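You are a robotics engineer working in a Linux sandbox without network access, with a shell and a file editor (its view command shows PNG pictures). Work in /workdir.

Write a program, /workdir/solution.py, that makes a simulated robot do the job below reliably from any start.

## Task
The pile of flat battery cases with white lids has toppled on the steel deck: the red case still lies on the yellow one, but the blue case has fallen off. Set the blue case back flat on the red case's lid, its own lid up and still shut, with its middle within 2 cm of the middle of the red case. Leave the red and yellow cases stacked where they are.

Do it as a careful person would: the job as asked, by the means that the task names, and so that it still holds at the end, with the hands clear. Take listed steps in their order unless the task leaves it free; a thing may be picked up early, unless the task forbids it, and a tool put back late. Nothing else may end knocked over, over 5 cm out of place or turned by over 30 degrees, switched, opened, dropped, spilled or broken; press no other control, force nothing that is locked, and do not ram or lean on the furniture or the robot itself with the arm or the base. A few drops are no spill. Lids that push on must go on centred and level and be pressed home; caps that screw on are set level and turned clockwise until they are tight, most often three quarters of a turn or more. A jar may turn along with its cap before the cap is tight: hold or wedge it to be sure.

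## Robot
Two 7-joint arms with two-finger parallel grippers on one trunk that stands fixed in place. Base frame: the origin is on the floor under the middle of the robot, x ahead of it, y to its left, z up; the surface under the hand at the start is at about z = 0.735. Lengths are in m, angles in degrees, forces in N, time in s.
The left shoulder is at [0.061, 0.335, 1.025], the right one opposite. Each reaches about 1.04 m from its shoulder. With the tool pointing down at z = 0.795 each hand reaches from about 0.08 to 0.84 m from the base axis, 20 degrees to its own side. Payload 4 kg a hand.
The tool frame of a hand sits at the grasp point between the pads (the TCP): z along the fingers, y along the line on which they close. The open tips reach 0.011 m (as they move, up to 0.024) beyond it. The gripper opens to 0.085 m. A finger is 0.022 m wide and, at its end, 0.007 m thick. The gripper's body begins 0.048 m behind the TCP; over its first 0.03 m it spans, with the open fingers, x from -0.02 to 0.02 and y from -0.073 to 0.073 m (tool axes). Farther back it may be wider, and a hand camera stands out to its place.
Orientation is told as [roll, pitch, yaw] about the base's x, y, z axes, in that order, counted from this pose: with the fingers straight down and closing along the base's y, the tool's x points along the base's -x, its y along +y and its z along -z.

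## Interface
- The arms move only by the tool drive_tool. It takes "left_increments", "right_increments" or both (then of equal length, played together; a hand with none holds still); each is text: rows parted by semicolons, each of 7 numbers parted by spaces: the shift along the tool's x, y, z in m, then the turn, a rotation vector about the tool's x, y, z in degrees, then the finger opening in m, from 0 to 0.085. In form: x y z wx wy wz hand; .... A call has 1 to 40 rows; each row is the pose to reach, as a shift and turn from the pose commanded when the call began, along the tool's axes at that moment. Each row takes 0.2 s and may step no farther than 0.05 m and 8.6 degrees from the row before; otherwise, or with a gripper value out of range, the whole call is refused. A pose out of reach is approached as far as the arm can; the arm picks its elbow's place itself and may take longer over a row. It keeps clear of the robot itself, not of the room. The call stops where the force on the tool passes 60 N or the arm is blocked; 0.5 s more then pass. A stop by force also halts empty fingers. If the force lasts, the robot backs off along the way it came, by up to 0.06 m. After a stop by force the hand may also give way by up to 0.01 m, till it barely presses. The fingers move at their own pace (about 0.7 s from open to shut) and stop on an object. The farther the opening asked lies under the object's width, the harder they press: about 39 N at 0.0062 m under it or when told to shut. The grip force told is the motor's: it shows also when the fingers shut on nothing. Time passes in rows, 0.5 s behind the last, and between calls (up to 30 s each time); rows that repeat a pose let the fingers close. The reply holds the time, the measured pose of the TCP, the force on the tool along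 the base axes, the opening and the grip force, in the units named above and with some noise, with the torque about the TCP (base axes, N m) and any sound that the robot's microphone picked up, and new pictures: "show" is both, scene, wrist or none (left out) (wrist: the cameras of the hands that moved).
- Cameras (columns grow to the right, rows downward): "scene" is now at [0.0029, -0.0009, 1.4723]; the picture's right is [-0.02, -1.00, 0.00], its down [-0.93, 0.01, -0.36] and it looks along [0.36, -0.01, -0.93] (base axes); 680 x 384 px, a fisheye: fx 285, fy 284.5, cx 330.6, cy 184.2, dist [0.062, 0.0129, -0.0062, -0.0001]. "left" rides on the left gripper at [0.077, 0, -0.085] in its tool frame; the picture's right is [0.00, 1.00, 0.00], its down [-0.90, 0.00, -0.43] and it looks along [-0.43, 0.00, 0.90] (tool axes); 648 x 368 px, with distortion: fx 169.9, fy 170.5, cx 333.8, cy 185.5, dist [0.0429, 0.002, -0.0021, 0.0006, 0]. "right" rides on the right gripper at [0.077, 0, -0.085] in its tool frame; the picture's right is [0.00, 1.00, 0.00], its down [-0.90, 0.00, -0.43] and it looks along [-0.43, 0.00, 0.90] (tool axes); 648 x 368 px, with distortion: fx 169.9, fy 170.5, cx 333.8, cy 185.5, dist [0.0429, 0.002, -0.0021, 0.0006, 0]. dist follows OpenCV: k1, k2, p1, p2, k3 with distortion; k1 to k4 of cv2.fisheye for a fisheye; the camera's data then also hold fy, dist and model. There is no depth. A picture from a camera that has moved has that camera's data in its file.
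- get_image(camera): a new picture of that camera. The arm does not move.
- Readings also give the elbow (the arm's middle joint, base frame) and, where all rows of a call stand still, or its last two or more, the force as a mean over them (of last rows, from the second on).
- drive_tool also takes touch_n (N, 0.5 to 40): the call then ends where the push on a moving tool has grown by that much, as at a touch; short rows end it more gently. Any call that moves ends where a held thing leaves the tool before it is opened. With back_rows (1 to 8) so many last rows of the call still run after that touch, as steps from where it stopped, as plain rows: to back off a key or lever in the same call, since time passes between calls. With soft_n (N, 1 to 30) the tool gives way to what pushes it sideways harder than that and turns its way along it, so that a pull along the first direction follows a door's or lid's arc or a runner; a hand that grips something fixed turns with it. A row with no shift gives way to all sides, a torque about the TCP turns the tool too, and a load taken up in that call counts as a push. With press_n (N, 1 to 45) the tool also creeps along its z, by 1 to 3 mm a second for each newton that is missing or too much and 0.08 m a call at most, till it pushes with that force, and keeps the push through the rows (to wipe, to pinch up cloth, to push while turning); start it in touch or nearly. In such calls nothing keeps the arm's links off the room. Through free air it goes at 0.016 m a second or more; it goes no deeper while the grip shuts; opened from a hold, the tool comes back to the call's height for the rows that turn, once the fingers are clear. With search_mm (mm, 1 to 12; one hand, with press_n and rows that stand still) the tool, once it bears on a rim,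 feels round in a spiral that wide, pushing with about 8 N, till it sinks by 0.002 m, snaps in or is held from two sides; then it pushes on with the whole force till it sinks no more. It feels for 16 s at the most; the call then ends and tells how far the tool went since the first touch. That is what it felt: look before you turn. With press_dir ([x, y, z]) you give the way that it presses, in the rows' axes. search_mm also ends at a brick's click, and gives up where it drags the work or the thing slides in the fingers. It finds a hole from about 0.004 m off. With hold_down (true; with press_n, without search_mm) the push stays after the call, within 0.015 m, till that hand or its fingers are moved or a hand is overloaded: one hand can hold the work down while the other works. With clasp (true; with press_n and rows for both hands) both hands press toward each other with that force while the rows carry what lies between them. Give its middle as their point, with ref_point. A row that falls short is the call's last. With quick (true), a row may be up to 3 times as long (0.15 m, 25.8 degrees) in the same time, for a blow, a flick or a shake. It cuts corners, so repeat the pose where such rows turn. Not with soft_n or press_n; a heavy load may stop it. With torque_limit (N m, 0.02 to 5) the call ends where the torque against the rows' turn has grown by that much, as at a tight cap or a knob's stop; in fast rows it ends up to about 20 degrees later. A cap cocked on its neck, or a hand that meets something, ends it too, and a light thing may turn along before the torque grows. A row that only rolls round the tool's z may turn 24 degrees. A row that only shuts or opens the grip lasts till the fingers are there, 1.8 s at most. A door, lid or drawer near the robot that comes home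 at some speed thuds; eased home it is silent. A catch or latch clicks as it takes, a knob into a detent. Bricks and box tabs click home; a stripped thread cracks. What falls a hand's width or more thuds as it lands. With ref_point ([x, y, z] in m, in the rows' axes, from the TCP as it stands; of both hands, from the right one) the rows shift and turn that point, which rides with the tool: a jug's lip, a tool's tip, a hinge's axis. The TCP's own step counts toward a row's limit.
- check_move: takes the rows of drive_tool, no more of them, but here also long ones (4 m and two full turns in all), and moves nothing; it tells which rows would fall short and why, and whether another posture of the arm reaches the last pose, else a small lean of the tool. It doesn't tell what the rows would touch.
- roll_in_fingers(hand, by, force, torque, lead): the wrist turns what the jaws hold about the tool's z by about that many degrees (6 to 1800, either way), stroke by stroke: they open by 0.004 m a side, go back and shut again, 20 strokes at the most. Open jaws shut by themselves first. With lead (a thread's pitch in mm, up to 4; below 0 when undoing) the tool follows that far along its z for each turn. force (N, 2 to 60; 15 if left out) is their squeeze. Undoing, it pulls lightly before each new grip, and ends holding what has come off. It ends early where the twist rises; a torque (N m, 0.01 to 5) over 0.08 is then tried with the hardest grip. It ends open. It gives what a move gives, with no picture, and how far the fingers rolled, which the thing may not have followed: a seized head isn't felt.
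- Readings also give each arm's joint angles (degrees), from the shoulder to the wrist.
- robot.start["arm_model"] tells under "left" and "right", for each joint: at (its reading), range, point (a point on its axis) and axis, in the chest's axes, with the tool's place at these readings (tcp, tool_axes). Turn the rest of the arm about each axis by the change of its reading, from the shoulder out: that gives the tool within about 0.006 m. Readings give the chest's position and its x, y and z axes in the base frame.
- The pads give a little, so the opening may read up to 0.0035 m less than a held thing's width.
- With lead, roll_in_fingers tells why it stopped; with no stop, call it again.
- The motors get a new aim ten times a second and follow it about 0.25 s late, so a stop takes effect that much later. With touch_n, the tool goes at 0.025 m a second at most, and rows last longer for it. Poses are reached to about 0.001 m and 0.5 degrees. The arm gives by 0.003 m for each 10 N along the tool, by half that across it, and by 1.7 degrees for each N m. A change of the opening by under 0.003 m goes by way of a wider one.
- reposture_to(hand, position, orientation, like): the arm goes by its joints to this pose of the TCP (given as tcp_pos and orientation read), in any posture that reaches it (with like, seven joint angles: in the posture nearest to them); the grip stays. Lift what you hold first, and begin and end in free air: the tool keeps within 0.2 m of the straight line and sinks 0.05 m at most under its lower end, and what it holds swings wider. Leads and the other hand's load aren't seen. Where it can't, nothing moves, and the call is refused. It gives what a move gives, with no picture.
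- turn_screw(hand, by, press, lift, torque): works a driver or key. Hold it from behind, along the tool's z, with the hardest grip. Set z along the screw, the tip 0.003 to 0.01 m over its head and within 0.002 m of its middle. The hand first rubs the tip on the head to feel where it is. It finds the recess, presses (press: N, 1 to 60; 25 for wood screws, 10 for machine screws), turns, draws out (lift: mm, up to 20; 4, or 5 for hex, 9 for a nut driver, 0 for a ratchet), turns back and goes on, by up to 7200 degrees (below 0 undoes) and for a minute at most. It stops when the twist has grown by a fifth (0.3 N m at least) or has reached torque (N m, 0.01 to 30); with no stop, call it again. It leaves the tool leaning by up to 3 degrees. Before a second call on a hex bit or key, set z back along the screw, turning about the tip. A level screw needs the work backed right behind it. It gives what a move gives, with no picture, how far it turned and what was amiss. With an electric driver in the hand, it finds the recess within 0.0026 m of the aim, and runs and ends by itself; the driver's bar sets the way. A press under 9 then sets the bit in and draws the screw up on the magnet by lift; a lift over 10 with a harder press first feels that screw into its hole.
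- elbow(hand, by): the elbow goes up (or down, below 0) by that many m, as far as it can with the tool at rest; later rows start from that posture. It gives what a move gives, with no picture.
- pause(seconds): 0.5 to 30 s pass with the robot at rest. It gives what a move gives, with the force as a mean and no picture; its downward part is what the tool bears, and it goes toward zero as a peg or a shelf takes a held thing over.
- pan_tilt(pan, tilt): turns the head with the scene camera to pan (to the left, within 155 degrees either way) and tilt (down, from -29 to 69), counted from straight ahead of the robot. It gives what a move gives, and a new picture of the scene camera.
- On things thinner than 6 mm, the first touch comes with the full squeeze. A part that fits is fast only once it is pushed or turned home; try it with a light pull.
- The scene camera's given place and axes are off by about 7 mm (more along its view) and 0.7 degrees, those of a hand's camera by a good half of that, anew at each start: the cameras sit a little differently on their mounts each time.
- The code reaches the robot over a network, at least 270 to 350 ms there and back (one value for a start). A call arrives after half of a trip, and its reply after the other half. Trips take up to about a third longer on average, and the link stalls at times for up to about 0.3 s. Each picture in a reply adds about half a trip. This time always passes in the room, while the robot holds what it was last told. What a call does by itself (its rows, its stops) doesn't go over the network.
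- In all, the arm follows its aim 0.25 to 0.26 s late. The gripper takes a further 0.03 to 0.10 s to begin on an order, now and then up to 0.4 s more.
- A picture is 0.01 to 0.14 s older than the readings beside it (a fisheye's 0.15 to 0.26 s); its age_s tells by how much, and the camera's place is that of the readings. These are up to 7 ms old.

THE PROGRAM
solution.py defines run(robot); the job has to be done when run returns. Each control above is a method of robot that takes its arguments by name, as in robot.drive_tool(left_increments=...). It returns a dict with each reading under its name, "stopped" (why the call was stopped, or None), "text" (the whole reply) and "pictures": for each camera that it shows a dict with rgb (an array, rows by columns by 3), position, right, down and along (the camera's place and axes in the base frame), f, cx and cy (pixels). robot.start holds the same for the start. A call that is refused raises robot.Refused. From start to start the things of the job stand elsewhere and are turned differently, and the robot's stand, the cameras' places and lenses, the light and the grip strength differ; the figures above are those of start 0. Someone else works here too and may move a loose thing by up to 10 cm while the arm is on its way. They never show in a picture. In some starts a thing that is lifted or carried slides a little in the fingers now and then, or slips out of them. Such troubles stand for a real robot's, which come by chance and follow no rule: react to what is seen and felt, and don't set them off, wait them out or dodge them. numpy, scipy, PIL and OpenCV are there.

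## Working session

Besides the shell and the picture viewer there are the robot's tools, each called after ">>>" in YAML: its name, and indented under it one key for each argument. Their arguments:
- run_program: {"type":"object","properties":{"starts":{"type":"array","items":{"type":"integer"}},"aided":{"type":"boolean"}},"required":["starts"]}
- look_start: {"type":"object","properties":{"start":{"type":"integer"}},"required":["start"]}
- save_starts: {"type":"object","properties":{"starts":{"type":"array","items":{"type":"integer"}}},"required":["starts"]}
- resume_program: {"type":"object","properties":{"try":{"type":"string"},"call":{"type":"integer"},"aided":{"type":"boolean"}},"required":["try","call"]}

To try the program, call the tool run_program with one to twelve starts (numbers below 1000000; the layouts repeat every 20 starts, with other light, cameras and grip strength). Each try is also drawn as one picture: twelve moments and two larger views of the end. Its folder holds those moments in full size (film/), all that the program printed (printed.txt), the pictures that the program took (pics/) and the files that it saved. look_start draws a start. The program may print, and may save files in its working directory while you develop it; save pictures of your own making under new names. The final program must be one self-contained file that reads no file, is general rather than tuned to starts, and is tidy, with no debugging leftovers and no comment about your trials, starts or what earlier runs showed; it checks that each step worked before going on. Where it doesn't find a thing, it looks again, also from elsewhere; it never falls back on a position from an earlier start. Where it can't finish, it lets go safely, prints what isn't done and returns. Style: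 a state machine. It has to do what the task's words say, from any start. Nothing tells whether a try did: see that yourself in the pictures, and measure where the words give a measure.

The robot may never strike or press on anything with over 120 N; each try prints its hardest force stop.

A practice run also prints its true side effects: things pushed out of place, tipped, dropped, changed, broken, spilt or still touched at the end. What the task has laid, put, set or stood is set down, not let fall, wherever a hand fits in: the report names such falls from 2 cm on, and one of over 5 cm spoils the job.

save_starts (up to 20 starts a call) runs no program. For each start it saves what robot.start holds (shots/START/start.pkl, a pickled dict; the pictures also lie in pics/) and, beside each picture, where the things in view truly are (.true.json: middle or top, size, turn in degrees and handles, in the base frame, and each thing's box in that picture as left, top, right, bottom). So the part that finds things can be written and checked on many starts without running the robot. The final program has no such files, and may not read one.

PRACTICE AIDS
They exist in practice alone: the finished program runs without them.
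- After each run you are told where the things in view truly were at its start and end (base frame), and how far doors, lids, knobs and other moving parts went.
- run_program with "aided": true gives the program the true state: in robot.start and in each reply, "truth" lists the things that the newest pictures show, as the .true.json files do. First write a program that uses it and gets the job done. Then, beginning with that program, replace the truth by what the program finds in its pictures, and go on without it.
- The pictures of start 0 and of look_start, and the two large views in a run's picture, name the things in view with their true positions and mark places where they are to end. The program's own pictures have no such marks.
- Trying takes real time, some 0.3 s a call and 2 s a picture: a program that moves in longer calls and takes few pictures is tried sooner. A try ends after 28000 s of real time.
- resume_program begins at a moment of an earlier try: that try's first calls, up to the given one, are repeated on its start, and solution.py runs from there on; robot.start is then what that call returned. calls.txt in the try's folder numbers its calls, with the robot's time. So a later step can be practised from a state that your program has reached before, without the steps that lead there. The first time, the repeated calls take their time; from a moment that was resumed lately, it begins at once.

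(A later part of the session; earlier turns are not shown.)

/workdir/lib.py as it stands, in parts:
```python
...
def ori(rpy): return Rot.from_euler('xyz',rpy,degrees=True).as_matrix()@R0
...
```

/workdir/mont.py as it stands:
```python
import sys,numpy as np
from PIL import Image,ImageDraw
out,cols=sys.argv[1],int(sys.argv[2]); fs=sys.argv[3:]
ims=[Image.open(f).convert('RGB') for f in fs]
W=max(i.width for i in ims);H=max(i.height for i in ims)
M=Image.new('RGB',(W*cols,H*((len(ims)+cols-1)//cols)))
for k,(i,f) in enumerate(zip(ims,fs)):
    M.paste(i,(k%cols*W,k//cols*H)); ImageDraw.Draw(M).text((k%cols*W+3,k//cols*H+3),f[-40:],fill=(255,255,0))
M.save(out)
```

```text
right t 35.1 [0.3438, 0.1271, 0.8157] [0.1, -0.2, -89.9] F [0.7, 0.8, 0.4] T [-0.06, 0.0, 0.0] w 0.0727 43.9 J [39.8, 49.7, -33.2, 83.8, 30.5, 55.8, 8.9] stopped in row 10 (right hand): the force on the tool changed by as much as was asked; the commanded pose now lies on the row's line, as far along as the tool got
   truth [([0.344, 0.091, 0.808], 90.0, 0), ([0.344, 0.09, 0.778], 90.0, 0), ([0.344, 0.09, 0.748], 90.0, 0), ([0.344, -0.31, 0.768], 90.0, 1)] stopped in row 10 (right hand): the force on the tool changed by as much as was asked; the commanded pose now lies on the row's line, as far along as the tool got
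   TEXT stopped in row 10 (right hand): the force on the tool changed by as much as was asked; the commanded pose now lies on the row's line, as far along as the tool got
right t 37.2 [0.3437, 0.1271, 0.8157] [0.1, -0.2, -89.9] F [-0.7, -0.1, 0.7] T [0.02, 0.02, 0.02] w 0.0849 0.1 J [39.8, 49.7, -33.2, 83.8, 30.5, 55.8, 8.9] None
   truth [([0.344, 0.091, 0.808], 90.0, 0), ([0.344, 0.09, 0.778], 90.0, 0), ([0.344, 0.09, 0.748], 90.0, 0), ([0.344, -0.31, 0.768], 90.0, 1)] None
right t 39.3 [0.3437, 0.1271, 0.8595] [0.1, -0.2, -89.9] F [-0.2, 0.8, 0.0] T [0.0, 0.0, 0.0] w 0.0849 0.0 J [39.1, 46.2, -34.8, 81.5, 28.2, 61.2, 10.7] None
   truth [([0.344, 0.091, 0.808], 90.0, 0), ([0.344, 0.09, 0.778], 90.0, 0), ([0.344, 0.09, 0.748], 90.0, 0), ([0.344, -0.31, 0.768], 90.0, 1)] None
right t 41.4 [0.344, 0.1266, 0.926] [0.1, -0.1, -89.9] F [0.7, -0.2, 0.5] T [0.0, 0.0, -0.05] w 0.0849 0.1 J [38.6, 41.8, -36.5, 76.3, 25.1, 70.0, 13.4] None
   truth [([0.344, 0.091, 0.808], 90.0, 0), ([0.344, 0.09, 0.778], 90.0, 0), ([0.344, 0.09, 0.748], 90.0, 0)] None

start 14: the program ran to its end; ended at 41 s after 20 calls; force stops 0; side effects: none; picture: runs/003_start14/film.png
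truly, at the start (base frame, m): battery case middle [0.47, -0.322, 0.748], turned 130.0 degrees; battery case middle [0.465, -0.102, 0.778], turned 90.0 degrees; case lid middle [0.47, -0.102, 0.79], turned 90.0 degrees; case lid middle [0.47, -0.102, 0.76], turned 90.0 degrees; battery case middle [0.465, -0.102, 0.748], turned 90.0 degrees; tape measure middle [0.465, -0.502, 0.768], turned 90.0 degrees; case lid middle [0.474, -0.319, 0.76], turned 130.0 degrees; block battery middle [0.821, -0.002, 0.744], turned 93.0 degrees; block battery middle [0.822, -0.03, 0.744], turned 93.0 degrees; block battery middle [0.822, -0.058, 0.744], turned 93.0 degrees; block battery middle [0.824, -0.086, 0.744], turned 94.0 degrees; block battery middle [0.797, -0.467, 0.744], turned 90.0 degrees; block battery middle [0.798, -0.439, 0.744], turned 90.0 degrees; block battery middle [0.827, 0.14, 0.744], turned 114.0 degrees; block battery middle [0.839, 0.115, 0.744], turned 115.0 degrees; block battery middle [0.849, 0.088, 0.744], turned 113.0 degrees
truly, at the end (base frame, m): battery case middle [0.466, -0.1, 0.808], turned 89.0 degrees; battery case middle [0.465, -0.102, 0.778], turned 90.0 degrees; case lid middle [0.471, -0.1, 0.82], turned 89.0 degrees; case lid middle [0.47, -0.102, 0.79], turned 90.0 degrees; case lid middle [0.47, -0.102, 0.76], turned 90.0 degrees; battery case middle [0.465, -0.102, 0.748], turned 90.0 degrees; tape measure middle [0.465, -0.502, 0.768], turned 90.0 degrees; block battery middle [0.824, -0.086, 0.744], turned 94.0 degrees; block battery middle [0.822, -0.058, 0.744], turned 93.0 degrees; block battery middle [0.822, -0.03, 0.744], turned 93.0 degrees; block battery middle [0.829, -0.23, 0.744], turned 84.0 degrees; block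 battery middle [0.825, -0.258, 0.744], turned 84.0 degrees; block battery middle [0.821, -0.002, 0.744], turned 93.0 degrees; block battery middle [0.823, -0.286, 0.744], turned 85.0 degrees; block battery middle [0.82, -0.314, 0.744], turned 84.0 degrees; block battery middle [0.797, -0.383, 0.744], turned 90.0 degrees
 0.778], 90.0, 0), ([0.465, -0.102, 0.748], 90.0, 0), ([0.465, -0.502, 0.768], 90.0, 1)] None
   truth [([0.466, -0.209, 0.824], 110.0, 1), ([0.465, -0.102, 0.778], 90.0, 0), ([0.465, -0.102, 0.748], 90.0, 0), ([0.465, -0.502, 0.768], 90.0, 1)] None
   TEXT taken
right t 30.2 [0.4653, -0.1412, 0.8326] [0.2, 0.1, 89.8] F [-0.8, 1.0, -1.2] T [-0.01, 0.04, 0.01] w 0.0729 33.8 J [28.5, 34.0, 5.4, 103.6, -4.5, 42.9, -110.9] None
   truth [([0.466, -0.103, 0.824], 89.0, 0), ([0.465, -0.102, 0.778], 90.0, 0), ([0.465, -0.102, 0.748], 90.0, 0), ([0.465, -0.502, 0.768], 90.0, 1)] None
   truth [([0.466, -0.103, 0.825], 89.0, 0), ([0.465, -0.102, 0.778], 90.0, 0), ([0.465, -0.102, 0.748], 90.0, 0), ([0.465, -0.502, 0.768], 90.0, 1)] None
   TEXT taken
right t 34.0 [0.4662, -0.1377, 0.8163] [0.2, 0.1, 89.8] F [-0.1, 0.5, 1.3] T [-0.09, -0.02, 0.04] w 0.0729 33.5 J [28.9, 35.9, 5.4, 103.9, -4.8, 40.6, -111.0] stopped in row 10 (right hand): the force on the tool changed by as much as was asked; the commanded pose now lies on the row's line, as far along as the tool got
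   truth [([0.466, -0.1, 0.808], 89.0, 0), ([0.465, -0.102, 0.778], 90.0, 0), ([0.465, -0.102, 0.748], 90.0, 0), ([0.465, -0.502, 0.768], 90.0, 1)] stopped in row 10 (right hand): the force on the tool changed by as much as was asked; the commanded pose now lies on the row's line, as far along as the tool got
   TEXT stopped in row 10 (right hand): the force on the tool changed by as much as was asked; the commanded pose now lies on the row's line, as far along as the tool got
right t 36.0 [0.4662, -0.1378, 0.8163] [0.2, 0.1, 89.8] F [0.9, 0.2, -0.4] T [0.04, 0.0, 0.0] w 0.0851 0.1 J [28.9, 35.9, 5.4, 103.9, -4.8, 40.6, -111.0] None
   truth [([0.466, -0.1, 0.808], 89.0, 0), ([0.465, -0.102, 0.778], 90.0, 0), ([0.465, -0.102, 0.748], 90.0, 0), ([0.465, -0.502, 0.768], 90.0, 1)] None
right t 38.1 [0.4644, -0.1393, 0.8593] [0.2, 0.1, 89.8] F [0.3, -0.4, 0.1] T [-0.03, -0.01, -0.01] w 0.0851 0.2 J [29.4, 31.3, 6.2, 102.0, -4.4, 47.1, -111.3] None
   truth [([0.466, -0.1, 0.808], 89.0, 0), ([0.465, -0.102, 0.778], 90.0, 0), ([0.465, -0.102, 0.748], 90.0, 0), ([0.465, -0.502, 0.768], 90.0, 1)] None
right t 40.2 [0.4641, -0.1394, 0.9248] [0.1, 0.1, 89.8] F [-0.4, -0.3, 0.3] T [-0.02, 0.03, 0.01] w 0.0851 0.0 J [30.1, 25.7, 7.1, 97.1, -3.6, 57.6, -111.9] None
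   truth [([0.466, -0.1, 0.808], 89.0, 0), ([0.465, -0.102, 0.778], 90.0, 0), ([0.465, -0.102, 0.748], 90.0, 0), ([0.465, -0.502, 0.768], 90.0, 1)] None

start 19: the program ran to its end; ended at 41 s after 20 calls; force stops 0; side effects: none; picture: runs/003_start19/film.png
truly, at the start (base frame, m): battery case middle [0.642, -0.18, 0.748], turned 130.0 degrees; battery case middle [0.637, 0.04, 0.778], turned 90.0 degrees; case lid middle [0.646, -0.177, 0.76], turned 130.0 degrees; tape measure middle [0.637, -0.36, 0.768], turned 90.0 degrees; case lid middle [0.642, 0.04, 0.79], turned 90.0 degrees; case lid middle [0.642, 0.04, 0.76], turned 90.0 degrees; battery case middle [0.637, 0.04, 0.748], turned 90.0 degrees
truly, at the end (base frame, m): battery case middle [0.637, 0.038, 0.808], turned 90.0 degrees; battery case middle [0.637, 0.04, 0.778], turned 90.0 degrees; case lid middle [0.642, 0.038, 0.82], turned 90.0 degrees; case lid middle [0.642, 0.04, 0.79], turned 90.0 degrees; case lid middle [0.642, 0.04, 0.76], turned 90.0 degrees; battery case middle [0.637, 0.04, 0.748], turned 90.0 degrees; block battery middle [0.877, 0.09, 0.744], turned 114.0 degrees; block battery middle [0.889, 0.065, 0.744], turned 115.0 degrees; block battery middle [0.899, 0.038, 0.744], turned 113.0 degrees; block battery middle [0.871, -0.052, 0.744], turned 93.0 degrees; block battery middle [0.895, 0.181, 0.744], turned 35.0 degrees; block battery middle [0.872, -0.08, 0.744], turned 93.0 degrees; block battery middle [0.912, 0.014, 0.744], turned 114.0 degrees; block battery middle [0.872, -0.108, 0.744], turned 93.0 degrees; block battery middle [0.9, 0.254, 0.744], turned 72.0 degrees; block battery middle [0.874, -0.136, 0.744], turned 94.0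 degrees
truly, parts that move: camera light switch turns from -25 (shut) to 25 (open) degrees: 25 at the start, 25 to 25 on the way, 25 at the end
 None
   TEXT taken
right t 26.9 [0.6293, -0.0376, 0.8315] [0.1, 0.2, -70.0] F [0.5, -0.5, -0.1] T [0.02, -0.01, 0.04] w 0.0726 41.6 J [18.2, 58.1, -22.4, 55.8, 20.1, 69.3, 72.2] None
   truth [([0.642, -0.073, 0.823], 110.0, 0), ([0.637, 0.04, 0.778], 90.0, 0), ([0.637, 0.04, 0.748], 90.0, 0), ([0.637, -0.36, 0.768], 90.0, 1)] None
   truth [([0.642, -0.073, 0.822], 110.0, 0), ([0.637, 0.04, 0.778], 90.0, 0), ([0.637, 0.04, 0.748], 90.0, 0), ([0.637, -0.36, 0.768], 90.0, 1)] None
   TEXT taken
right t 30.2 [0.6368, 0.0774, 0.8316] [0.4, 0.0, -90.1] F [-0.3, -0.2, -0.8] T [-0.02, -0.01, 0.03] w 0.0726 41.7 J [31.8, 69.8, -17.1, 27.3, 16.3, 83.7, 50.2] None
   truth [([0.637, 0.04, 0.823], 90.0, 0), ([0.637, 0.04, 0.778], 90.0, 0), ([0.637, 0.04, 0.748], 90.0, 0)] None
   truth [([0.637, 0.04, 0.823], 90.0, 0), ([0.637, 0.04, 0.778], 90.0, 0), ([0.637, 0.04, 0.748], 90.0, 0)] None
   TEXT taken
right t 34.0 [0.6377, 0.0759, 0.817] [0.3, -0.1, -90.1] F [0.5, 0.5, 0.5] T [0.03, 0.03, -0.02] w 0.0726 41.7 J [31.6, 70.5, -16.9, 28.5, 16.4, 82.1, 50.2] stopped in row 10 (right hand): the force on the tool changed by as much as was asked; the commanded pose now lies on the row's line, as far along as the tool got
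   truth [([0.638, 0.038, 0.808], 90.0, 0), ([0.637, 0.04, 0.778], 90.0, 0), ([0.637, 0.04, 0.748], 90.0, 0)] stopped in row 10 (right hand): the force on the tool changed by as much as was asked; the commanded pose now lies on the row's line, as far along as the tool got
   TEXT stopped in row 10 (right hand): the force on the tool changed by as much as was asked; the commanded pose now lies on the row's line, as far along as the tool got
right t 36.0 [0.6376, 0.0759, 0.8171] [0.3, -0.1, -90.1] F [0.1, 0.4, 0.4] T [-0.03, -0.02, -0.01] w 0.0852 0.2 J [31.6, 70.4, -16.9, 28.5, 16.4, 82.0, 50.2] None
   truth [([0.637, 0.038, 0.808], 90.0, 0), ([0.637, 0.04, 0.778], 90.0, 0), ([0.637, 0.04, 0.748], 90.0, 0)] None
right t 38.0 [0.6364, 0.0784, 0.8595] [0.3, -0.1, -90.1] F [-0.3, 0.3, 0.6] T [-0.01, 0.01, -0.04] w 0.0852 0.1 J [32.5, 69.3, -16.8, 23.1, 16.0, 88.4, 50.9] None
   truth [([0.637, 0.038, 0.808], 90.0, 0), ([0.637, 0.04, 0.778], 90.0, 0), ([0.637, 0.04, 0.748], 90.0, 0)] None
right t 40.1 [0.6368, 0.076, 0.9249] [0.3, -0.1, -90.1] F [0.4, 0.1, 0.2] T [0.02, 0.02, 0.01] w 0.0852 0.1 J [34.9, 72.7, -15.7, 2.3, 15.9, 104.9, 54.4] None
   truth [([0.637, 0.038, 0.808], 90.0, 0), ([0.637, 0.04, 0.778], 90.0, 0), ([0.637, 0.04, 0.748], 90.0, 0)] None
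```

```bash
cd /workdir; ls runs/003_start0; python3 - <<'E'
import pickle
for s in (0,19):
    L=pickle.load(open(f'runs/003_start{s}/log.pkl','rb'))
    for i,(n,k,o) in enumerate(L):
        if n=='check_move': print(s,{a:b for a,b in o.items() if a!='truth'})
    print([(i,n,list(o.get('pictures',{}))) for i,(n,k,o) in enumerate(L)])
print(L[-1][2].keys()); print(L[1][2].keys())
E
cd runs/003_start2/pics; ls | grep png | tr '\n' ' '
```

```text
calls.txt
film
film.png
log.pkl
pics
printed.txt
solution.py
0 {'stopped': None, 'text': 'every row is in reach', 'every row is in reach': '', 'pictures': {}}
0 {'stopped': None, 'text': 'right hand would fall short: row 1, 2, 3 (row 1: joint 6, 7 at its end (1 is at the shoulder); short by 0.027 m and 3.0 degrees; no clear posture reaches the last pose from here)', 'right hand would fall short': 'row 1, 2, 3 (row 1: joint 6, 7 at its end (1 is at the shoulder); short by 0.027 m and 3.0 degrees; no clear posture reaches the last pose from here)', 'pictures': {}}
[(0, 'start', ['scene', 'right', 'left']), (1, 'pan_tilt', ['scene']), (2, 'drive_tool', ['scene', 'left']), (3, 'check_move', []), (4, 'check_move', []), (5, 'drive_tool', ['scene', 'right']), (6, 'drive_tool', ['scene', 'right']), (7, 'drive_tool', ['scene', 'right']), (8, 'drive_tool', ['right']), (9, 'drive_tool', ['right']), (10, 'drive_tool', ['right']), (11, 'drive_tool', ['scene', 'right']), (12, 'get_image', ['left']), (13, 'drive_tool', ['scene', 'right']), (14, 'get_image', ['left']), (15, 'drive_tool', ['scene', 'right']), (16, 'get_image', ['left']), (17, 'drive_tool', ['right']), (18, 'drive_tool', ['right']), (19, 'drive_tool', ['right']), (20, 'drive_tool', ['scene', 'right'])]
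19 {'stopped': None, 'text': 'every row is in reach', 'every row is in reach': '', 'pictures': {}}
19 {'stopped': None, 'text': 'right hand would fall short: row 1, 2, 3 (row 1: joint 7 at its end (1 is at the shoulder); short by 0.04 m and 5.0 degrees; no clear posture reaches the last pose from here)', 'right hand would fall short': 'row 1, 2, 3 (row 1: joint 7 at its end (1 is at the shoulder); short by 0.04 m and 5.0 degrees; no clear posture reaches the last pose from here)', 'pictures': {}}
[(0, 'start', ['scene', 'right', 'left']), (1, 'pan_tilt', ['scene']), (2, 'drive_tool', ['scene', 'left']), (3, 'check_move', []), (4, 'check_move', []), (5, 'drive_tool', ['scene', 'right']), (6, 'drive_tool', ['scene', 'right']), (7, 'drive_tool', ['scene', 'right']), (8, 'drive_tool', ['right']), (9, 'drive_tool', ['right']), (10, 'drive_tool', ['right']), (11, 'drive_tool', ['scene', 'right']), (12, 'get_image', ['left']), (13, 'drive_tool', ['scene', 'right']), (14, 'get_image', ['left']), (15, 'drive_tool', ['scene', 'right']), (16, 'get_image', ['left']), (17, 'drive_tool', ['right']), (18, 'drive_tool', ['right']), (19, 'drive_tool', ['right']), (20, 'drive_tool', ['scene', 'right'])]
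dict_keys(['stopped', 'text', 'clock', 'left_tcp_pos', 'left_orientation', 'left_force', 'left_mean force', 'left_wrist_torque', 'left_grip_width', 'left_grip_force', 'left_joint angles', 'left_elbow', 'right_tcp_pos', 'right_orientation', 'right_force', 'right_mean force', 'right_wrist_torque', 'right_grip_width', 'right_grip_force', 'right_joint angles', 'right_elbow', "right joints allow a turn about the tool's z of", 'chest position', 'chest axes', 'head pan, tilt', 'truth', 'pictures'])
dict_keys(['stopped', 'text', 'clock', 'left_tcp_pos', 'left_orientation', 'left_force', 'left_wrist_torque', 'left_grip_width', 'left_grip_force', 'left_joint angles', 'left_elbow', 'right_tcp_pos', 'right_orientation', 'right_force', 'right_wrist_torque', 'right_grip_width', 'right_grip_force', 'right_joint angles', 'right_elbow', 'chest position', 'chest axes', 'head pan, tilt', 'truth', 'pictures'])
000_left.png 000_right.png 000_scene.png 001_scene.png 002_left.png 002_scene.png 005_right.png 005_scene.png 006_right.png 006_scene.png 007_right.png 007_scene.png 008_right.png 009_right.png 011_right.png 012_right.png 012_scene.png 013_left.png 014_right.png 014_scene.png 015_left.png 016_right.png 016_scene.png 017_left.png 018_right.png 019_right.png 021_right.png 022_right.png 022_scene.png 
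```

```bash
cd /workdir/runs/003_start2/pics; python3 /workdir/mont.py /workdir/pics/a.png 2 002_scene.png 005_right.png 012_right.png 014_right.png 016_right.png 016_scene.png 017_left.png 022_right.png
```

```text
(no output)
```

View /workdir/pics/a.png

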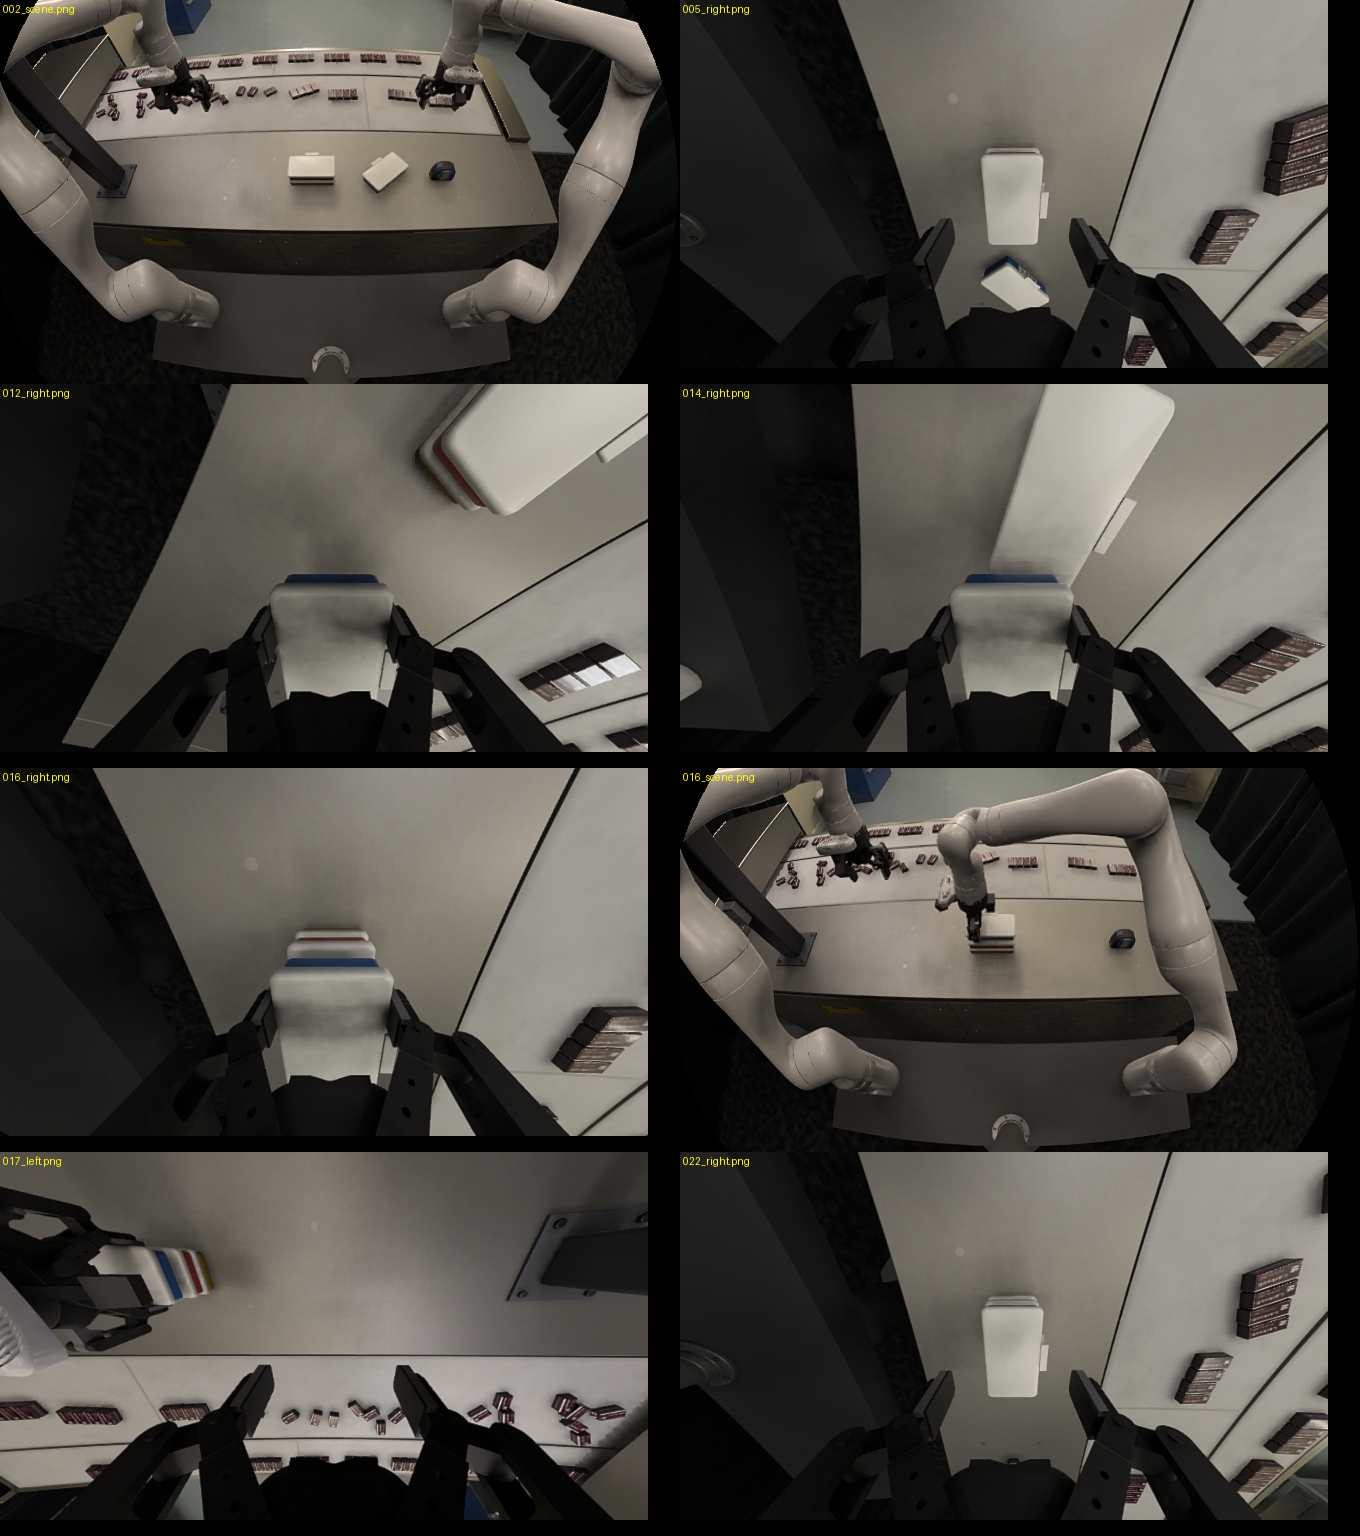

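```bash
cd /workdir; cat > geo0.py <<'E'
import pickle,numpy as np,cv2
from PIL import Image
from lib import ori
def proj(p,P):
    Rc=np.array([p['right'],p['down'],p['along']]); q=(P-p['position'])@Rc.T
    x=q[:,:2]/q[:,2:]; r2=(x**2).sum(1,keepdims=True); k1,k2,p1,p2,k3=p['dist']
    xy=x[:,:1]*x[:,1:]
    d=x*(1+k1*r2+k2*r2**2+k3*r2**3)+np.hstack([2*p1*xy+p2*(r2+2*x[:,:1]**2),p1*(r2+2*x[:,1:]**2)+2*p2*xy])
    return d*[p['f'],p['fy']]+[p['cx'],p['cy']]
tiles=[]
for s,i,h in [(0,7,'right'),(2,7,'right'),(5,7,'left'),(19,7,'right')]:
    o=pickle.load(open(f'runs/003_start{s}/log.pkl','rb'))[i][2]
    p=o['pictures'][h]; t=np.array(o[h+'_tcp_pos']); R=ori(o[h+'_orientation'])
    print(R.T@(p['position']-t), R.T@p['along'])
    S=4; im=cv2.resize(p['rgb'][150:300,225:445],None,fx=S,fy=S,interpolation=cv2.INTER_CUBIC)
    im=(255*(im/255.)**0.6).astype(np.uint8)
    def line(A,B,c):
        u=(proj(p,np.array([A,B]))-[225,150]+.5)*S-.5
        cv2.line(im,tuple(np.round(u[0]).astype(int)),tuple(np.round(u[1]).astype(int)),c,1)
    for sg in (-1,1):
        pts=[[-.011,.0426,-.02],[-.011,.0426,.011],[.011,.0426,.011],[.011,.0496,.011],[.011,.0496,-.02]]
        W=[t+R@(np.array(q)*[1,sg,1]) for q in pts]
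        for a,b in zip(W,W[1:]): line(a,b,(0,255,0))
    c=[x for x in o['truth'] if x['name']=='battery case' and x['yaw']==130][0]['centre']
    u=np.array([np.cos(np.radians(130)),np.sin(np.radians(130)),0]); v=np.array([u[1],-u[0],0]); c=np.array([c[0],c[1],.765])
    W=[c+a*.0675*u+b*.0364*v for a,b in[(1,1),(1,-1),(-1,-1),(-1,1),(1,1)]]
    for a,b in zip(W,W[1:]): line(a,b,(255,0,0))
    W=[c+a*.018*u+b*v-[0,0,.007] for a,b in[(1,.0364),(1,.046),(-1,.046),(-1,.0364)]]
    for a,b in zip(W,W[1:]): line(a,b,(255,0,0))
    tiles.append(im)
Image.fromarray(np.vstack([np.hstack(tiles[:2]),np.hstack(tiles[2:])])).save('pics/a.png')
E
python3 geo0.py
```

```text
[ 0.07688297  0.00027471 -0.08526889] [-4.29697041e-01  7.46213174e-04  9.03005424e-01]
[ 0.07673765 -0.00033314 -0.08600071] [-4.29791284e-01  2.41088847e-04  9.03001796e-01]
[ 0.07588323  0.00101734 -0.0849    ] [-4.30596685e-01  5.78490984e-04  9.02500000e-01]
[ 0.07689013 -0.00014669 -0.08573434] [-4.31904890e-01  7.30769845e-04  9.01858133e-01]
```

View /workdir/pics/a.png

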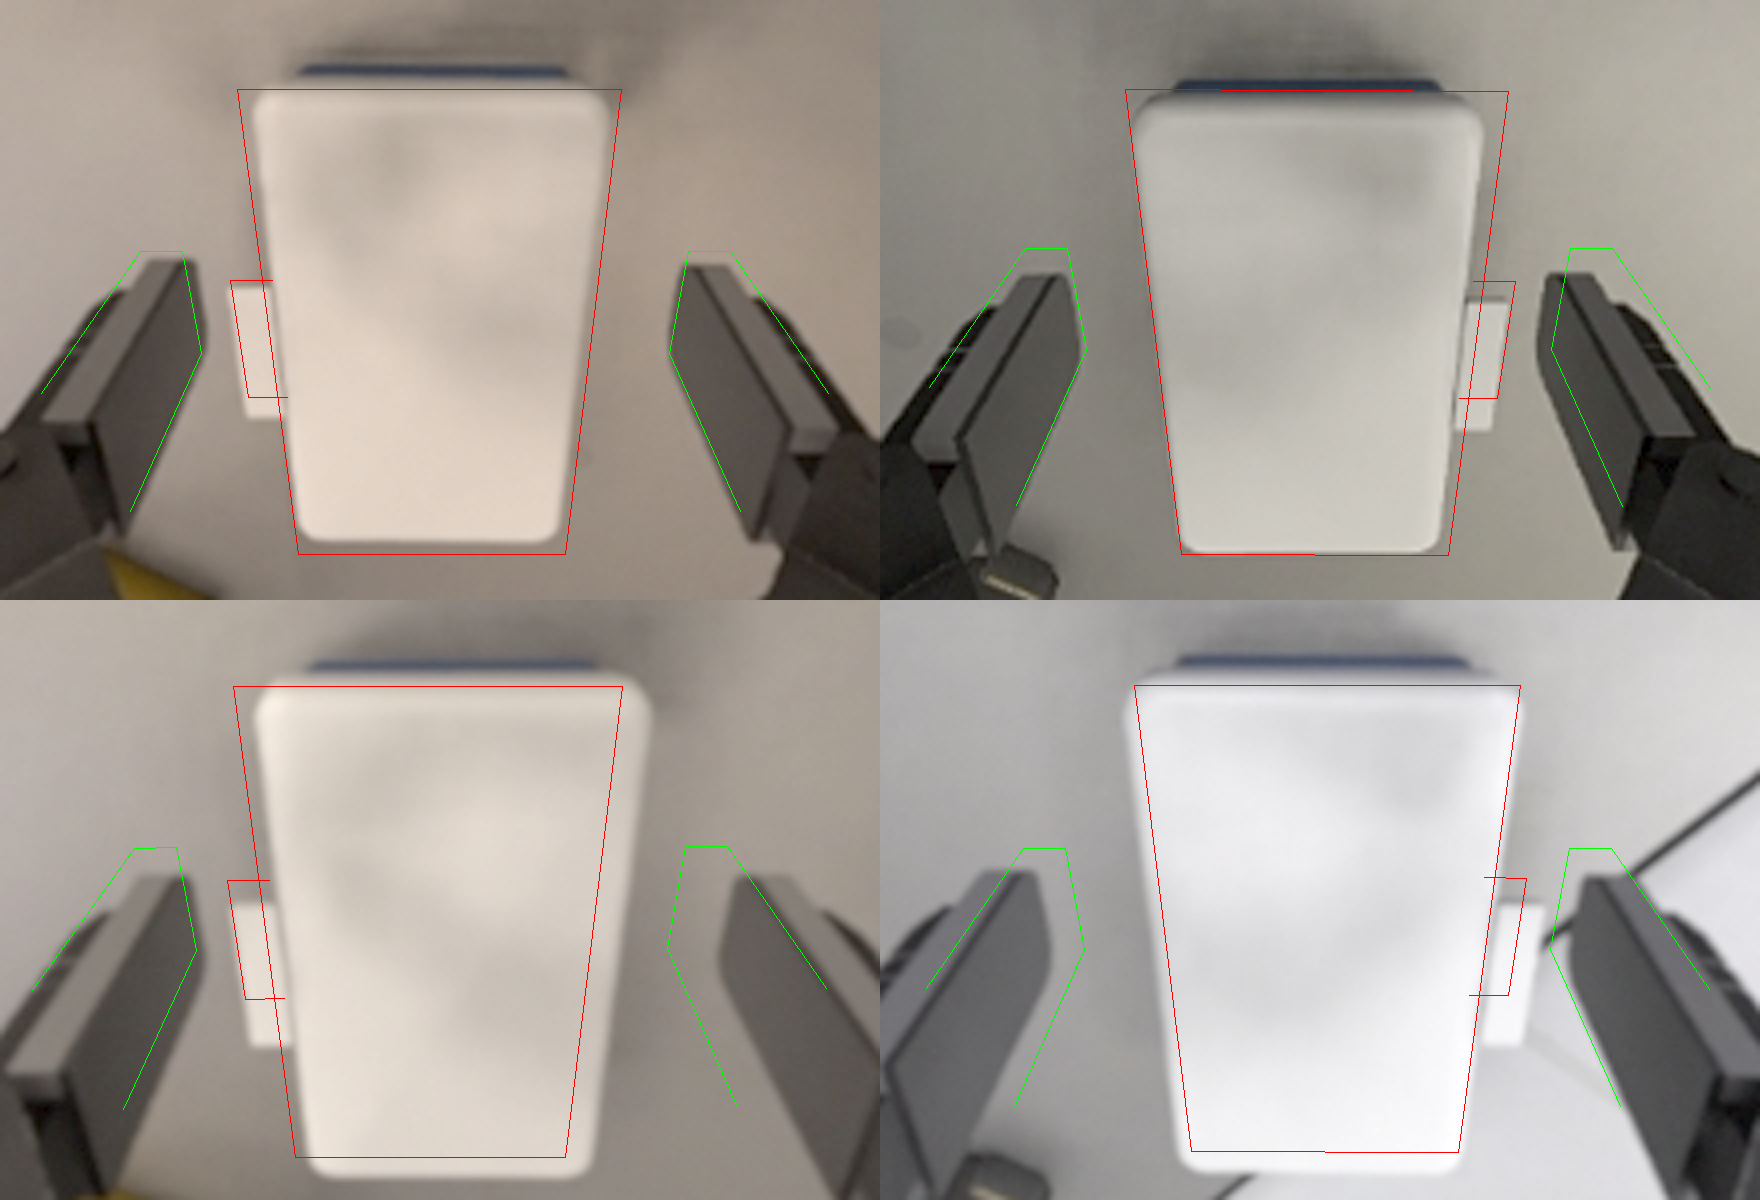

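```bash
cd /workdir; cat > vis.py <<'E'
import cv2
import numpy as np
from scipy.spatial.transform import Rotation

DECK_Z = 0.735
CASE_HEIGHT = 0.030
LID_HALF = np.array([0.0675, 0.0360])
LID_SKIRT = 0.010
LID_ROUNDING = 0.003
BODY_HALF = np.array([0.064, 0.033])
PAD_HALF_WIDTH = 0.011
PAD_THICKNESS = 0.007
TIP_REACH = 0.011
OPEN = 0.085
UP = np.array([0.0, 0.0, 1.0])
FINGERS_DOWN = np.diag([-1.0, 1.0, -1.0])


def turn_z(degrees):
    return Rotation.from_euler("z", degrees, degrees=True).as_matrix()


class Pose:
    """A frame: its origin and, as columns, its axes."""

    def __init__(self, origin, axes):
        self.origin = np.array(origin, float)
        self.axes = np.array(axes, float)

    def __matmul__(self, other):
        return Pose(self.place(other.origin), self.axes @ other.axes)

    def place(self, points):
        return self.origin + np.asarray(points) @ self.axes.T

    def local(self, points):
        return (np.asarray(points) - self.origin) @ self.axes

    def inverse(self):
        return Pose(-self.origin @ self.axes, self.axes.T)

    def shifted(self, shift):
        return Pose(self.origin + shift, self.axes)

    def nudged(self, step):
        turn = Rotation.from_rotvec(step[3:]).as_matrix()
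        return Pose(self.place(step[:3]), self.axes @ turn)

    @property
    def yaw(self):
        return np.degrees(np.arctan2(self.axes[1, 0], self.axes[0, 0]))

    @property
    def tilt(self):
        return np.degrees(np.arccos(min(1.0, abs(self.axes[2, 2]))))


class View:
    """One picture with the model of the camera that took it."""

    def __init__(self, picture, mount_error=(0.0, 0.0, 0.0)):
        axes = np.column_stack([picture[k] for k in ("right", "down", "along")])
        self.pose = Pose(picture["position"] + axes @ mount_error, axes)
        self.focal = np.array([picture["f"], picture.get("fy", picture["f"])])
        self.centre = np.array([picture["cx"], picture["cy"]])
        self.dist = np.array(picture.get("dist", np.zeros(5)), float)
        self.fisheye = picture.get("model") == "fisheye"
        self.rgb = cv2.GaussianBlur(picture["rgb"].astype(np.float32), (0, 0), 0.6)
        self.grey = self.rgb.mean(axis=2)

    def project(self, points):
        local = self.pose.local(points)
        flat = local[..., :2] / np.maximum(local[..., 2:], 1e-4)
        r2 = (flat ** 2).sum(-1, keepdims=True) + 1e-12
        if self.fisheye:
            angle = np.arctan(np.sqrt(r2))
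            bent = angle * np.polyval([*self.dist[3::-1], 1.0], angle ** 2)
            flat = flat * bent / np.sqrt(r2)
        else:
            k1, k2, p1, p2, k3 = self.dist
            r2 = np.minimum(r2, 9.0)
            cross = 2 * flat[..., :1] * flat[..., 1:]
            flat = (flat * np.polyval([k3, k2, k1, 1.0], r2)
                    + cross * [p1, p2] + (r2 + 2 * flat ** 2) * [p2, p1])
        return flat * self.focal + self.centre

    @staticmethod
    def read(image, pixels):
        """Image values at a two-dimensional array of pixels; NaN outside the picture."""
        pixels = np.clip(pixels, -9, 9999).astype(np.float32)
        return cv2.remap(image, pixels, None, cv2.INTER_LINEAR, borderValue=(np.nan,) * 4)


def find_edges(view, points, tangents, reach):
    """Search across each model edge for a step that is bright on the tangent's left."""
    pixels = view.project(points)
    along = view.project(points + 1e-3 * tangents) - pixels
    along /= np.linalg.norm(along, axis=1, keepdims=True) + 1e-9
    normals = along[:, ::-1] * [1, -1]
    offsets = np.arange(-reach - 1.5, reach + 1.6, 0.5)
    profile = view.read(view.grey, pixels[:, None] + offsets[:, None] * normals[:, None])
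    rise = np.nan_to_num(profile[:, 4:] - profile[:, :-4])
    offsets = offsets[2:-2]
    is_peak = (rise[:, 1:-1] >= rise[:, :-2]) & (rise[:, 1:-1] >= rise[:, 2:])
    nearness = np.exp(-0.7 * (offsets[1:-1] / reach) ** 2)
    merit = np.sqrt(np.maximum(rise[:, 1:-1], 0)) * is_peak * nearness
    row, best = np.arange(len(points)), merit.argmax(axis=1) + 1
    before, peak, after = (rise[row, best + k] for k in (-1, 0, 1))
    found = offsets[best] + np.clip(0.25 * (after - before) / (2 * peak - before - after + 1e-6), -.5, .5)
    contrast = peak / (np.nan_to_num(profile[row, best + 2]) + 20)
    weights = np.clip((contrast - 0.015) / 0.05, 0, 1) * (merit.max(axis=1) > 0)
    return pixels + found[:, None] * normals, normals, weights


def fit_edges(view, start, model, leeway, reaches):
    """Move a model's frame until its edges lie on those of the picture."""
    step, leeway = np.zeros(6), np.asarray(leeway, float)
    for reach in reaches:
        pose = start.nudged(step)
        points, tangents = model(pose)
        edges, normals, weights = find_edges(view, pose.place(points), tangents @ pose.axes.T, reach)

        def misfit(trial):
            return ((view.project(start.nudged(trial).place(points)) - edges) * normals).sum(1)

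        errors = misfit(step)
        slopes = np.column_stack([(misfit(step + 1e-5 * e) - errors) / 1e-5 for e in np.eye(6)])
        change = np.zeros(6)
        for softness in reach * np.array([1.0, 0.5, 0.3, 0.25]):
            trust = weights / (1 + ((errors + slopes @ change) / softness) ** 2) ** 2
            change = -np.linalg.solve((slopes.T * trust) @ slopes + np.diag(leeway ** -2),
                                      (slopes.T * trust) @ errors + step / leeway ** 2)
        step += change
    return start.nudged(step), weights * (np.abs(misfit(step)) < 1.0)


def segments(lines, count):
    """Points and unit tangents along the given (from, to) lines."""
    lines = np.array(lines, float)
    span = lines[:, 1] - lines[:, 0]
    share = (np.arange(count) + 0.5) / count
    points = lines[:, :1] + share[:, None] * span[:, None]
    tangents = span / np.linalg.norm(span, axis=1, keepdims=True)
    return points.reshape(-1, 3), np.repeat(tangents, count, axis=0)


def rectangle(half, z=0.0, corner=0.0):
    """The four sides, anticlockwise from above, short of the corners."""
    x, y = half
    sides = [[(x, corner - y, z), (x, y - corner, z)], [(x - corner, y, z), (corner - x, y, z)]]
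    return np.vstack([sides, np.multiply(sides, [-1, -1, 1])])


def lid_outline(lid, eye):
    """The white lid's silhouette as seen from the eye, in the lid's frame."""
    points, tangents = segments(rectangle(LID_HALF, corner=0.008), 20)
    outward = np.cross(tangents, UP)
    sight = lid.local(eye) - points
    lean = np.arctan2((sight * outward).sum(1), sight[:, 2])[:, None]
    over_top = LID_ROUNDING * ((np.cos(lean) - 1) * outward - (1 + np.sin(lean)) * UP)
    return points + np.where(lean > 0, -LID_SKIRT * UP, over_top), tangents


def pad_outline(opening):
    x, y, z = PAD_HALF_WIDTH, opening / 2, TIP_REACH
    corners = np.array([(-x, y, z - 0.03), (-x, y, z), (x, y, z), (x, y + PAD_THICKNESS, z),
                        (x, y + PAD_THICKNESS, z - 0.008)])
    lines = np.stack([corners[:-1], corners[1:]], axis=1)
    return segments(np.vstack([lines[:, ::-1], lines * [1, -1, 1]]), 10)
E
cat > t1.py <<'E'
import pickle,glob
import vis
from vis import *
from lib import ori
np.set_printoptions(precision=1,suppress=True,linewidth=160)
def tool(o,h): return Pose(o[h+'_tcp_pos'],ori(o[h+'_orientation']))
allr=[]
for s in (0,1,2,3,4,5,8,9,14,19):
    L=pickle.load(open(f'runs/003_start{s}/log.pkl','rb'))
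    h=[k for k in L[5][2]['pictures'] if k!='scene'][0]
    errs=[]
    for i in (0,5,6,7,20):
        o=L[i][2]; v=View(o['pictures'][h])
        # nominal camera in tool frame
        T=tool(o,h); v.pose=Pose([0.077,0,-0.085],T.axes.T@v.pose.axes)
        P,sup=fit_edges(v,Pose([0,0,0],np.eye(3)),lambda p:pad_outline(o[h+'_grip_width']),[.01]*3+[1e-4]*3,[14,10,6,4,3,2])
        errs.append([*(-P.origin*1e3),sup.mean()*100])
    print(s,h,np.array(errs).ravel())
    e=np.median(errs,0)[:3]/1e3
    for i,yaw,z in ((5,90,.795),(6,130,.765),(7,130,.765),(20,90,.825)):
        o=L[i][2]; T=tool(o,h); v=View(o['pictures'][h]); v.pose.origin+=T.axes@e
        t=[x for x in o['truth'] if x['name']=='battery case' and abs(x['centre'][2]+.017-z)<.004][0]
        tr=Pose([*t['centre'][:2],z],turn_z(t['yaw']))
        if tr.axes[:,0]@T.axes[:,0]<0: tr=Pose(tr.origin,turn_z(t['yaw']+180))
        P,sup=fit_edges(v,tr,lambda p:lid_outline(p,v.pose.origin),[.02]*3+[1e-3,1e-3,.2],[8,6,4,3,2])
        allr.append([*(tr.local(P.origin)*1e3),(P.yaw-tr.yaw+180)%360-180,*(sup.reshape(4,-1).mean(1)*100)])
allr=np.array(allr).reshape(10,4,-1)
for k in range(4): print(allr[:,k].mean(0),allr[:,k].std(0))
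print(allr[:,1])
E
python3 t1.py
```

```text
0 right [ -7.8  -3.   10.4  42.1   7.4   3.6   3.1  27.5   2.5  -0.1  11.   36.5  13.9  -0.2 -12.   26.9   7.4   3.6   3.6  27.5]
1 right [ 14.9  -0.   -6.8  42.9   2.1   1.5   2.3  37.9  12.7  -4.1 -12.7  46.4  10.5  -3.1 -10.5  27.9  11.7  -3.8 -11.2  42.9]
2 right [-11.3  -7.3   1.3  37.8  10.4  -1.8   2.2  28.5   2.8   0.1  13.   24.4  10.3  -1.9   3.1  27.4   4.1  -5.8   3.4  21.9]
3 right [11.   3.2  3.9 32.7  6.8 -0.  -1.1 19.3 11.2  3.3 -3.1 32.4 11.2  3.1 -6.8 28.2 12.5  4.  -4.7 29.8]
4 right [  9.6   0.5 -10.4  29.8   9.7   0.4  -9.4  29.   -1.    0.7  12.5  36.5   9.8   0.7  -9.9  29.2   9.7   0.6  -9.   29.8]
5 left [-4.3  4.9  8.9 35.8  8.5 -5.5 19.5 18.   1.8 -0.3 14.9 28.7  2.  -0.3 11.  23.9  9.  -6.  25.6 20.4]
8 left [ -2.1  -6.2 -15.3  27.9  11.3   1.7   1.2  16.8  10.8   1.8  -2.2  29.5  13.7   3.8  -6.1  21.3   5.2  -2.4  13.1  29.6]
9 right [  8.1   3.7 -23.1  39.9   7.5   2.1 -12.6  47.2   6.9   2.5  -7.9  29.8   6.3   2.5   0.8  27.8  -1.   -2.4   0.7  39. ]
14 right [-13.3   0.9  18.   33.    8.7   1.6  -8.2  27.2   4.   -3.    6.2  19.4   8.7   1.9  -8.1  28.3   8.6   1.7  -7.9  28.6]
19 right [ 1.2 -4.8 -0.8 27.8  8.3  3.3 26.2 16.7  9.5  3.7 -3.7 18.2 12.1 -2.1 -4.6 23.7  9.2  3.4 10.3 13.8]
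[  5.1  -0.6   0.6  -0.1 100.   85.5 100.   87.5] [ 3.9  2.6  7.   0.4  0.  23.3  0.  21.8]
[  5.6  -0.3   1.2  -0.1 100.   99.  100.   97. ] [3.9 2.6 6.8 0.3 0.  2.  0.  9. ]
[ 6.6  0.3  3.8 -0.2 96.5 92.  90.  86. ] [ 3.8  2.1  6.   0.4  5.  19.3 30.  16.1]
[  5.   -0.6   0.5  -0.1 100.   86.5 100.   83. ] [ 3.9  2.7  7.   0.3  0.  23.5  0.  26.8]
[[  2.8  -0.1 -10.   -0.6 100.  100.  100.  100. ]
 [  7.    4.1   7.5   0.3 100.  100.  100.  100. ]
 [ -3.6   4.   -7.9   0.2 100.  100.  100.  100. ]
 [  8.4  -0.2   3.7  -0.4 100.  100.  100.  100. ]
 [  9.1  -0.5   7.2  -0.1 100.  100.  100.  100. ]
 [  3.2  -4.8  -7.6   0.3 100.   95.  100.  100. ]
 [  6.8  -0.4   6.1  -0.1 100.  100.  100.  100. ]
 [  3.5  -3.3  -0.6  -0.  100.   95.  100.  100. ]
 [  8.6   0.6   6.4   0.1 100.  100.  100.  100. ]
 [ 10.2  -1.9   7.4  -0.2 100.  100.  100.   70. ]]
```

```bash
cd /workdir; sed -i 's/np.vstack(\[lines\[:, ::-1\], lines \* \[1, -1, 1\]\])/np.vstack([lines, lines[:, ::-1] * [1, -1, 1]])/' vis.py; python3 t1.py
```

```text
0 right [ 2.9  0.2 -2.4 75.   2.6 -0.2 -2.4 72.5  2.8 -0.1 -2.3 72.5  2.7 -0.  -2.3 77.5  2.7 -0.1 -2.1 72.5]
1 right [ 4.  -0.  -0.7 75.   8.2  2.5 -5.9 58.6  8.5  2.4 -7.2 65.8  8.3  2.4 -6.3 67.9  7.6  2.5 -5.  66.3]
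2 right [ 5.5  1.7 -1.6 85.   5.3  1.8 -1.4 82.5  5.5  1.6 -1.8 80.   5.2  1.6 -1.6 82.5  5.2  1.6 -1.5 82.5]
3 right [ 0.7  2.8  4.  70.   0.4  2.6  4.4 66.2  0.7  2.6  3.6 68.4  0.6  2.8  4.2 75.   0.4  2.7  4.4 76.2]
4 right [-0.6  0.4  1.  72.5 -0.8  0.5  1.2 83.8 -0.8  0.8  1.2 83.8 -0.9  0.7  1.3 83.8 -0.7  0.7  1.3 76.2]
5 left [-2.6 -3.8  9.9 61.2 -2.8 -4.1  9.8 70.  -3.  -4.   9.9 66.2 -2.9 -4.1 10.1 72.5 -2.5 -3.7  9.4 65. ]
8 left [ 0.4  1.4  8.  63.8  0.3  1.2  8.2 80.   0.6  1.3  7.7 70.8  0.4  1.5  7.9 77.5  0.4  1.2  7.9 73.8]
9 right [  1.6  -1.   -3.5  83.8   5.3  -3.3 -10.8  57.5   2.   -1.4  -4.1  62.5   1.5  -1.   -3.6  76.7   4.9  -3.2  -8.6  56.1]
14 right [-1.5  1.7  2.7 75.  -1.7  1.5  2.7 81.2 -1.8  1.6  2.7 77.5 -1.8  1.7  2.7 81.2 -1.7  1.6  2.8 78.8]
19 right [-3.5  1.6 10.3 72.5 -3.5  1.5 10.1 56.2 -3.3  1.4  9.9 52.5 -3.6  1.4 10.1 72.5 -3.4  1.4 10.  57.5]
[ -2.   -0.5  -3.6  -0.1 100.   86.  100.   89. ] [ 1.4  1.1  1.8  0.4  0.  22.4  0.  18.8]
[ -1.5  -0.2  -3.   -0.1 100.   99.  100.   98. ] [1.8 0.7 2.  0.3 0.  2.  0.  4.6]
[ -1.   -0.1  -1.9  -0.2  98.   98.5 100.   86.5] [ 2.   0.6  2.   0.4  3.3  3.2  0.  17.5]
[ -2.1  -0.5  -3.7  -0.1 100.   85.  100.   83.5] [ 1.2  1.4  1.8  0.3  0.  23.7  0.  25.9]
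[[ -1.8  -0.2  -4.   -0.6 100.  100.  100.  100. ]
 [  3.5  -1.4   2.9   0.3 100.  100.  100.  100. ]
 [ -2.5   0.4  -3.3   0.2 100.  100.  100.  100. ]
 [ -2.1   0.1  -3.6  -0.4 100.  100.  100.  100. ]
 [ -1.5  -0.7  -3.3  -0.1 100.  100.  100.  100. ]
 [ -1.7  -1.1  -2.6   0.4 100.   95.  100.  100. ]
 [ -3.6   0.   -4.   -0.2 100.  100.  100.   95. ]
 [ -1.3   0.6  -4.3  -0.1 100.   95.  100.  100. ]
 [ -1.8   0.7  -4.2   0.1 100.  100.  100.  100. ]
 [ -2.4   0.   -3.5  -0.2 100.  100.  100.   85. ]]
```

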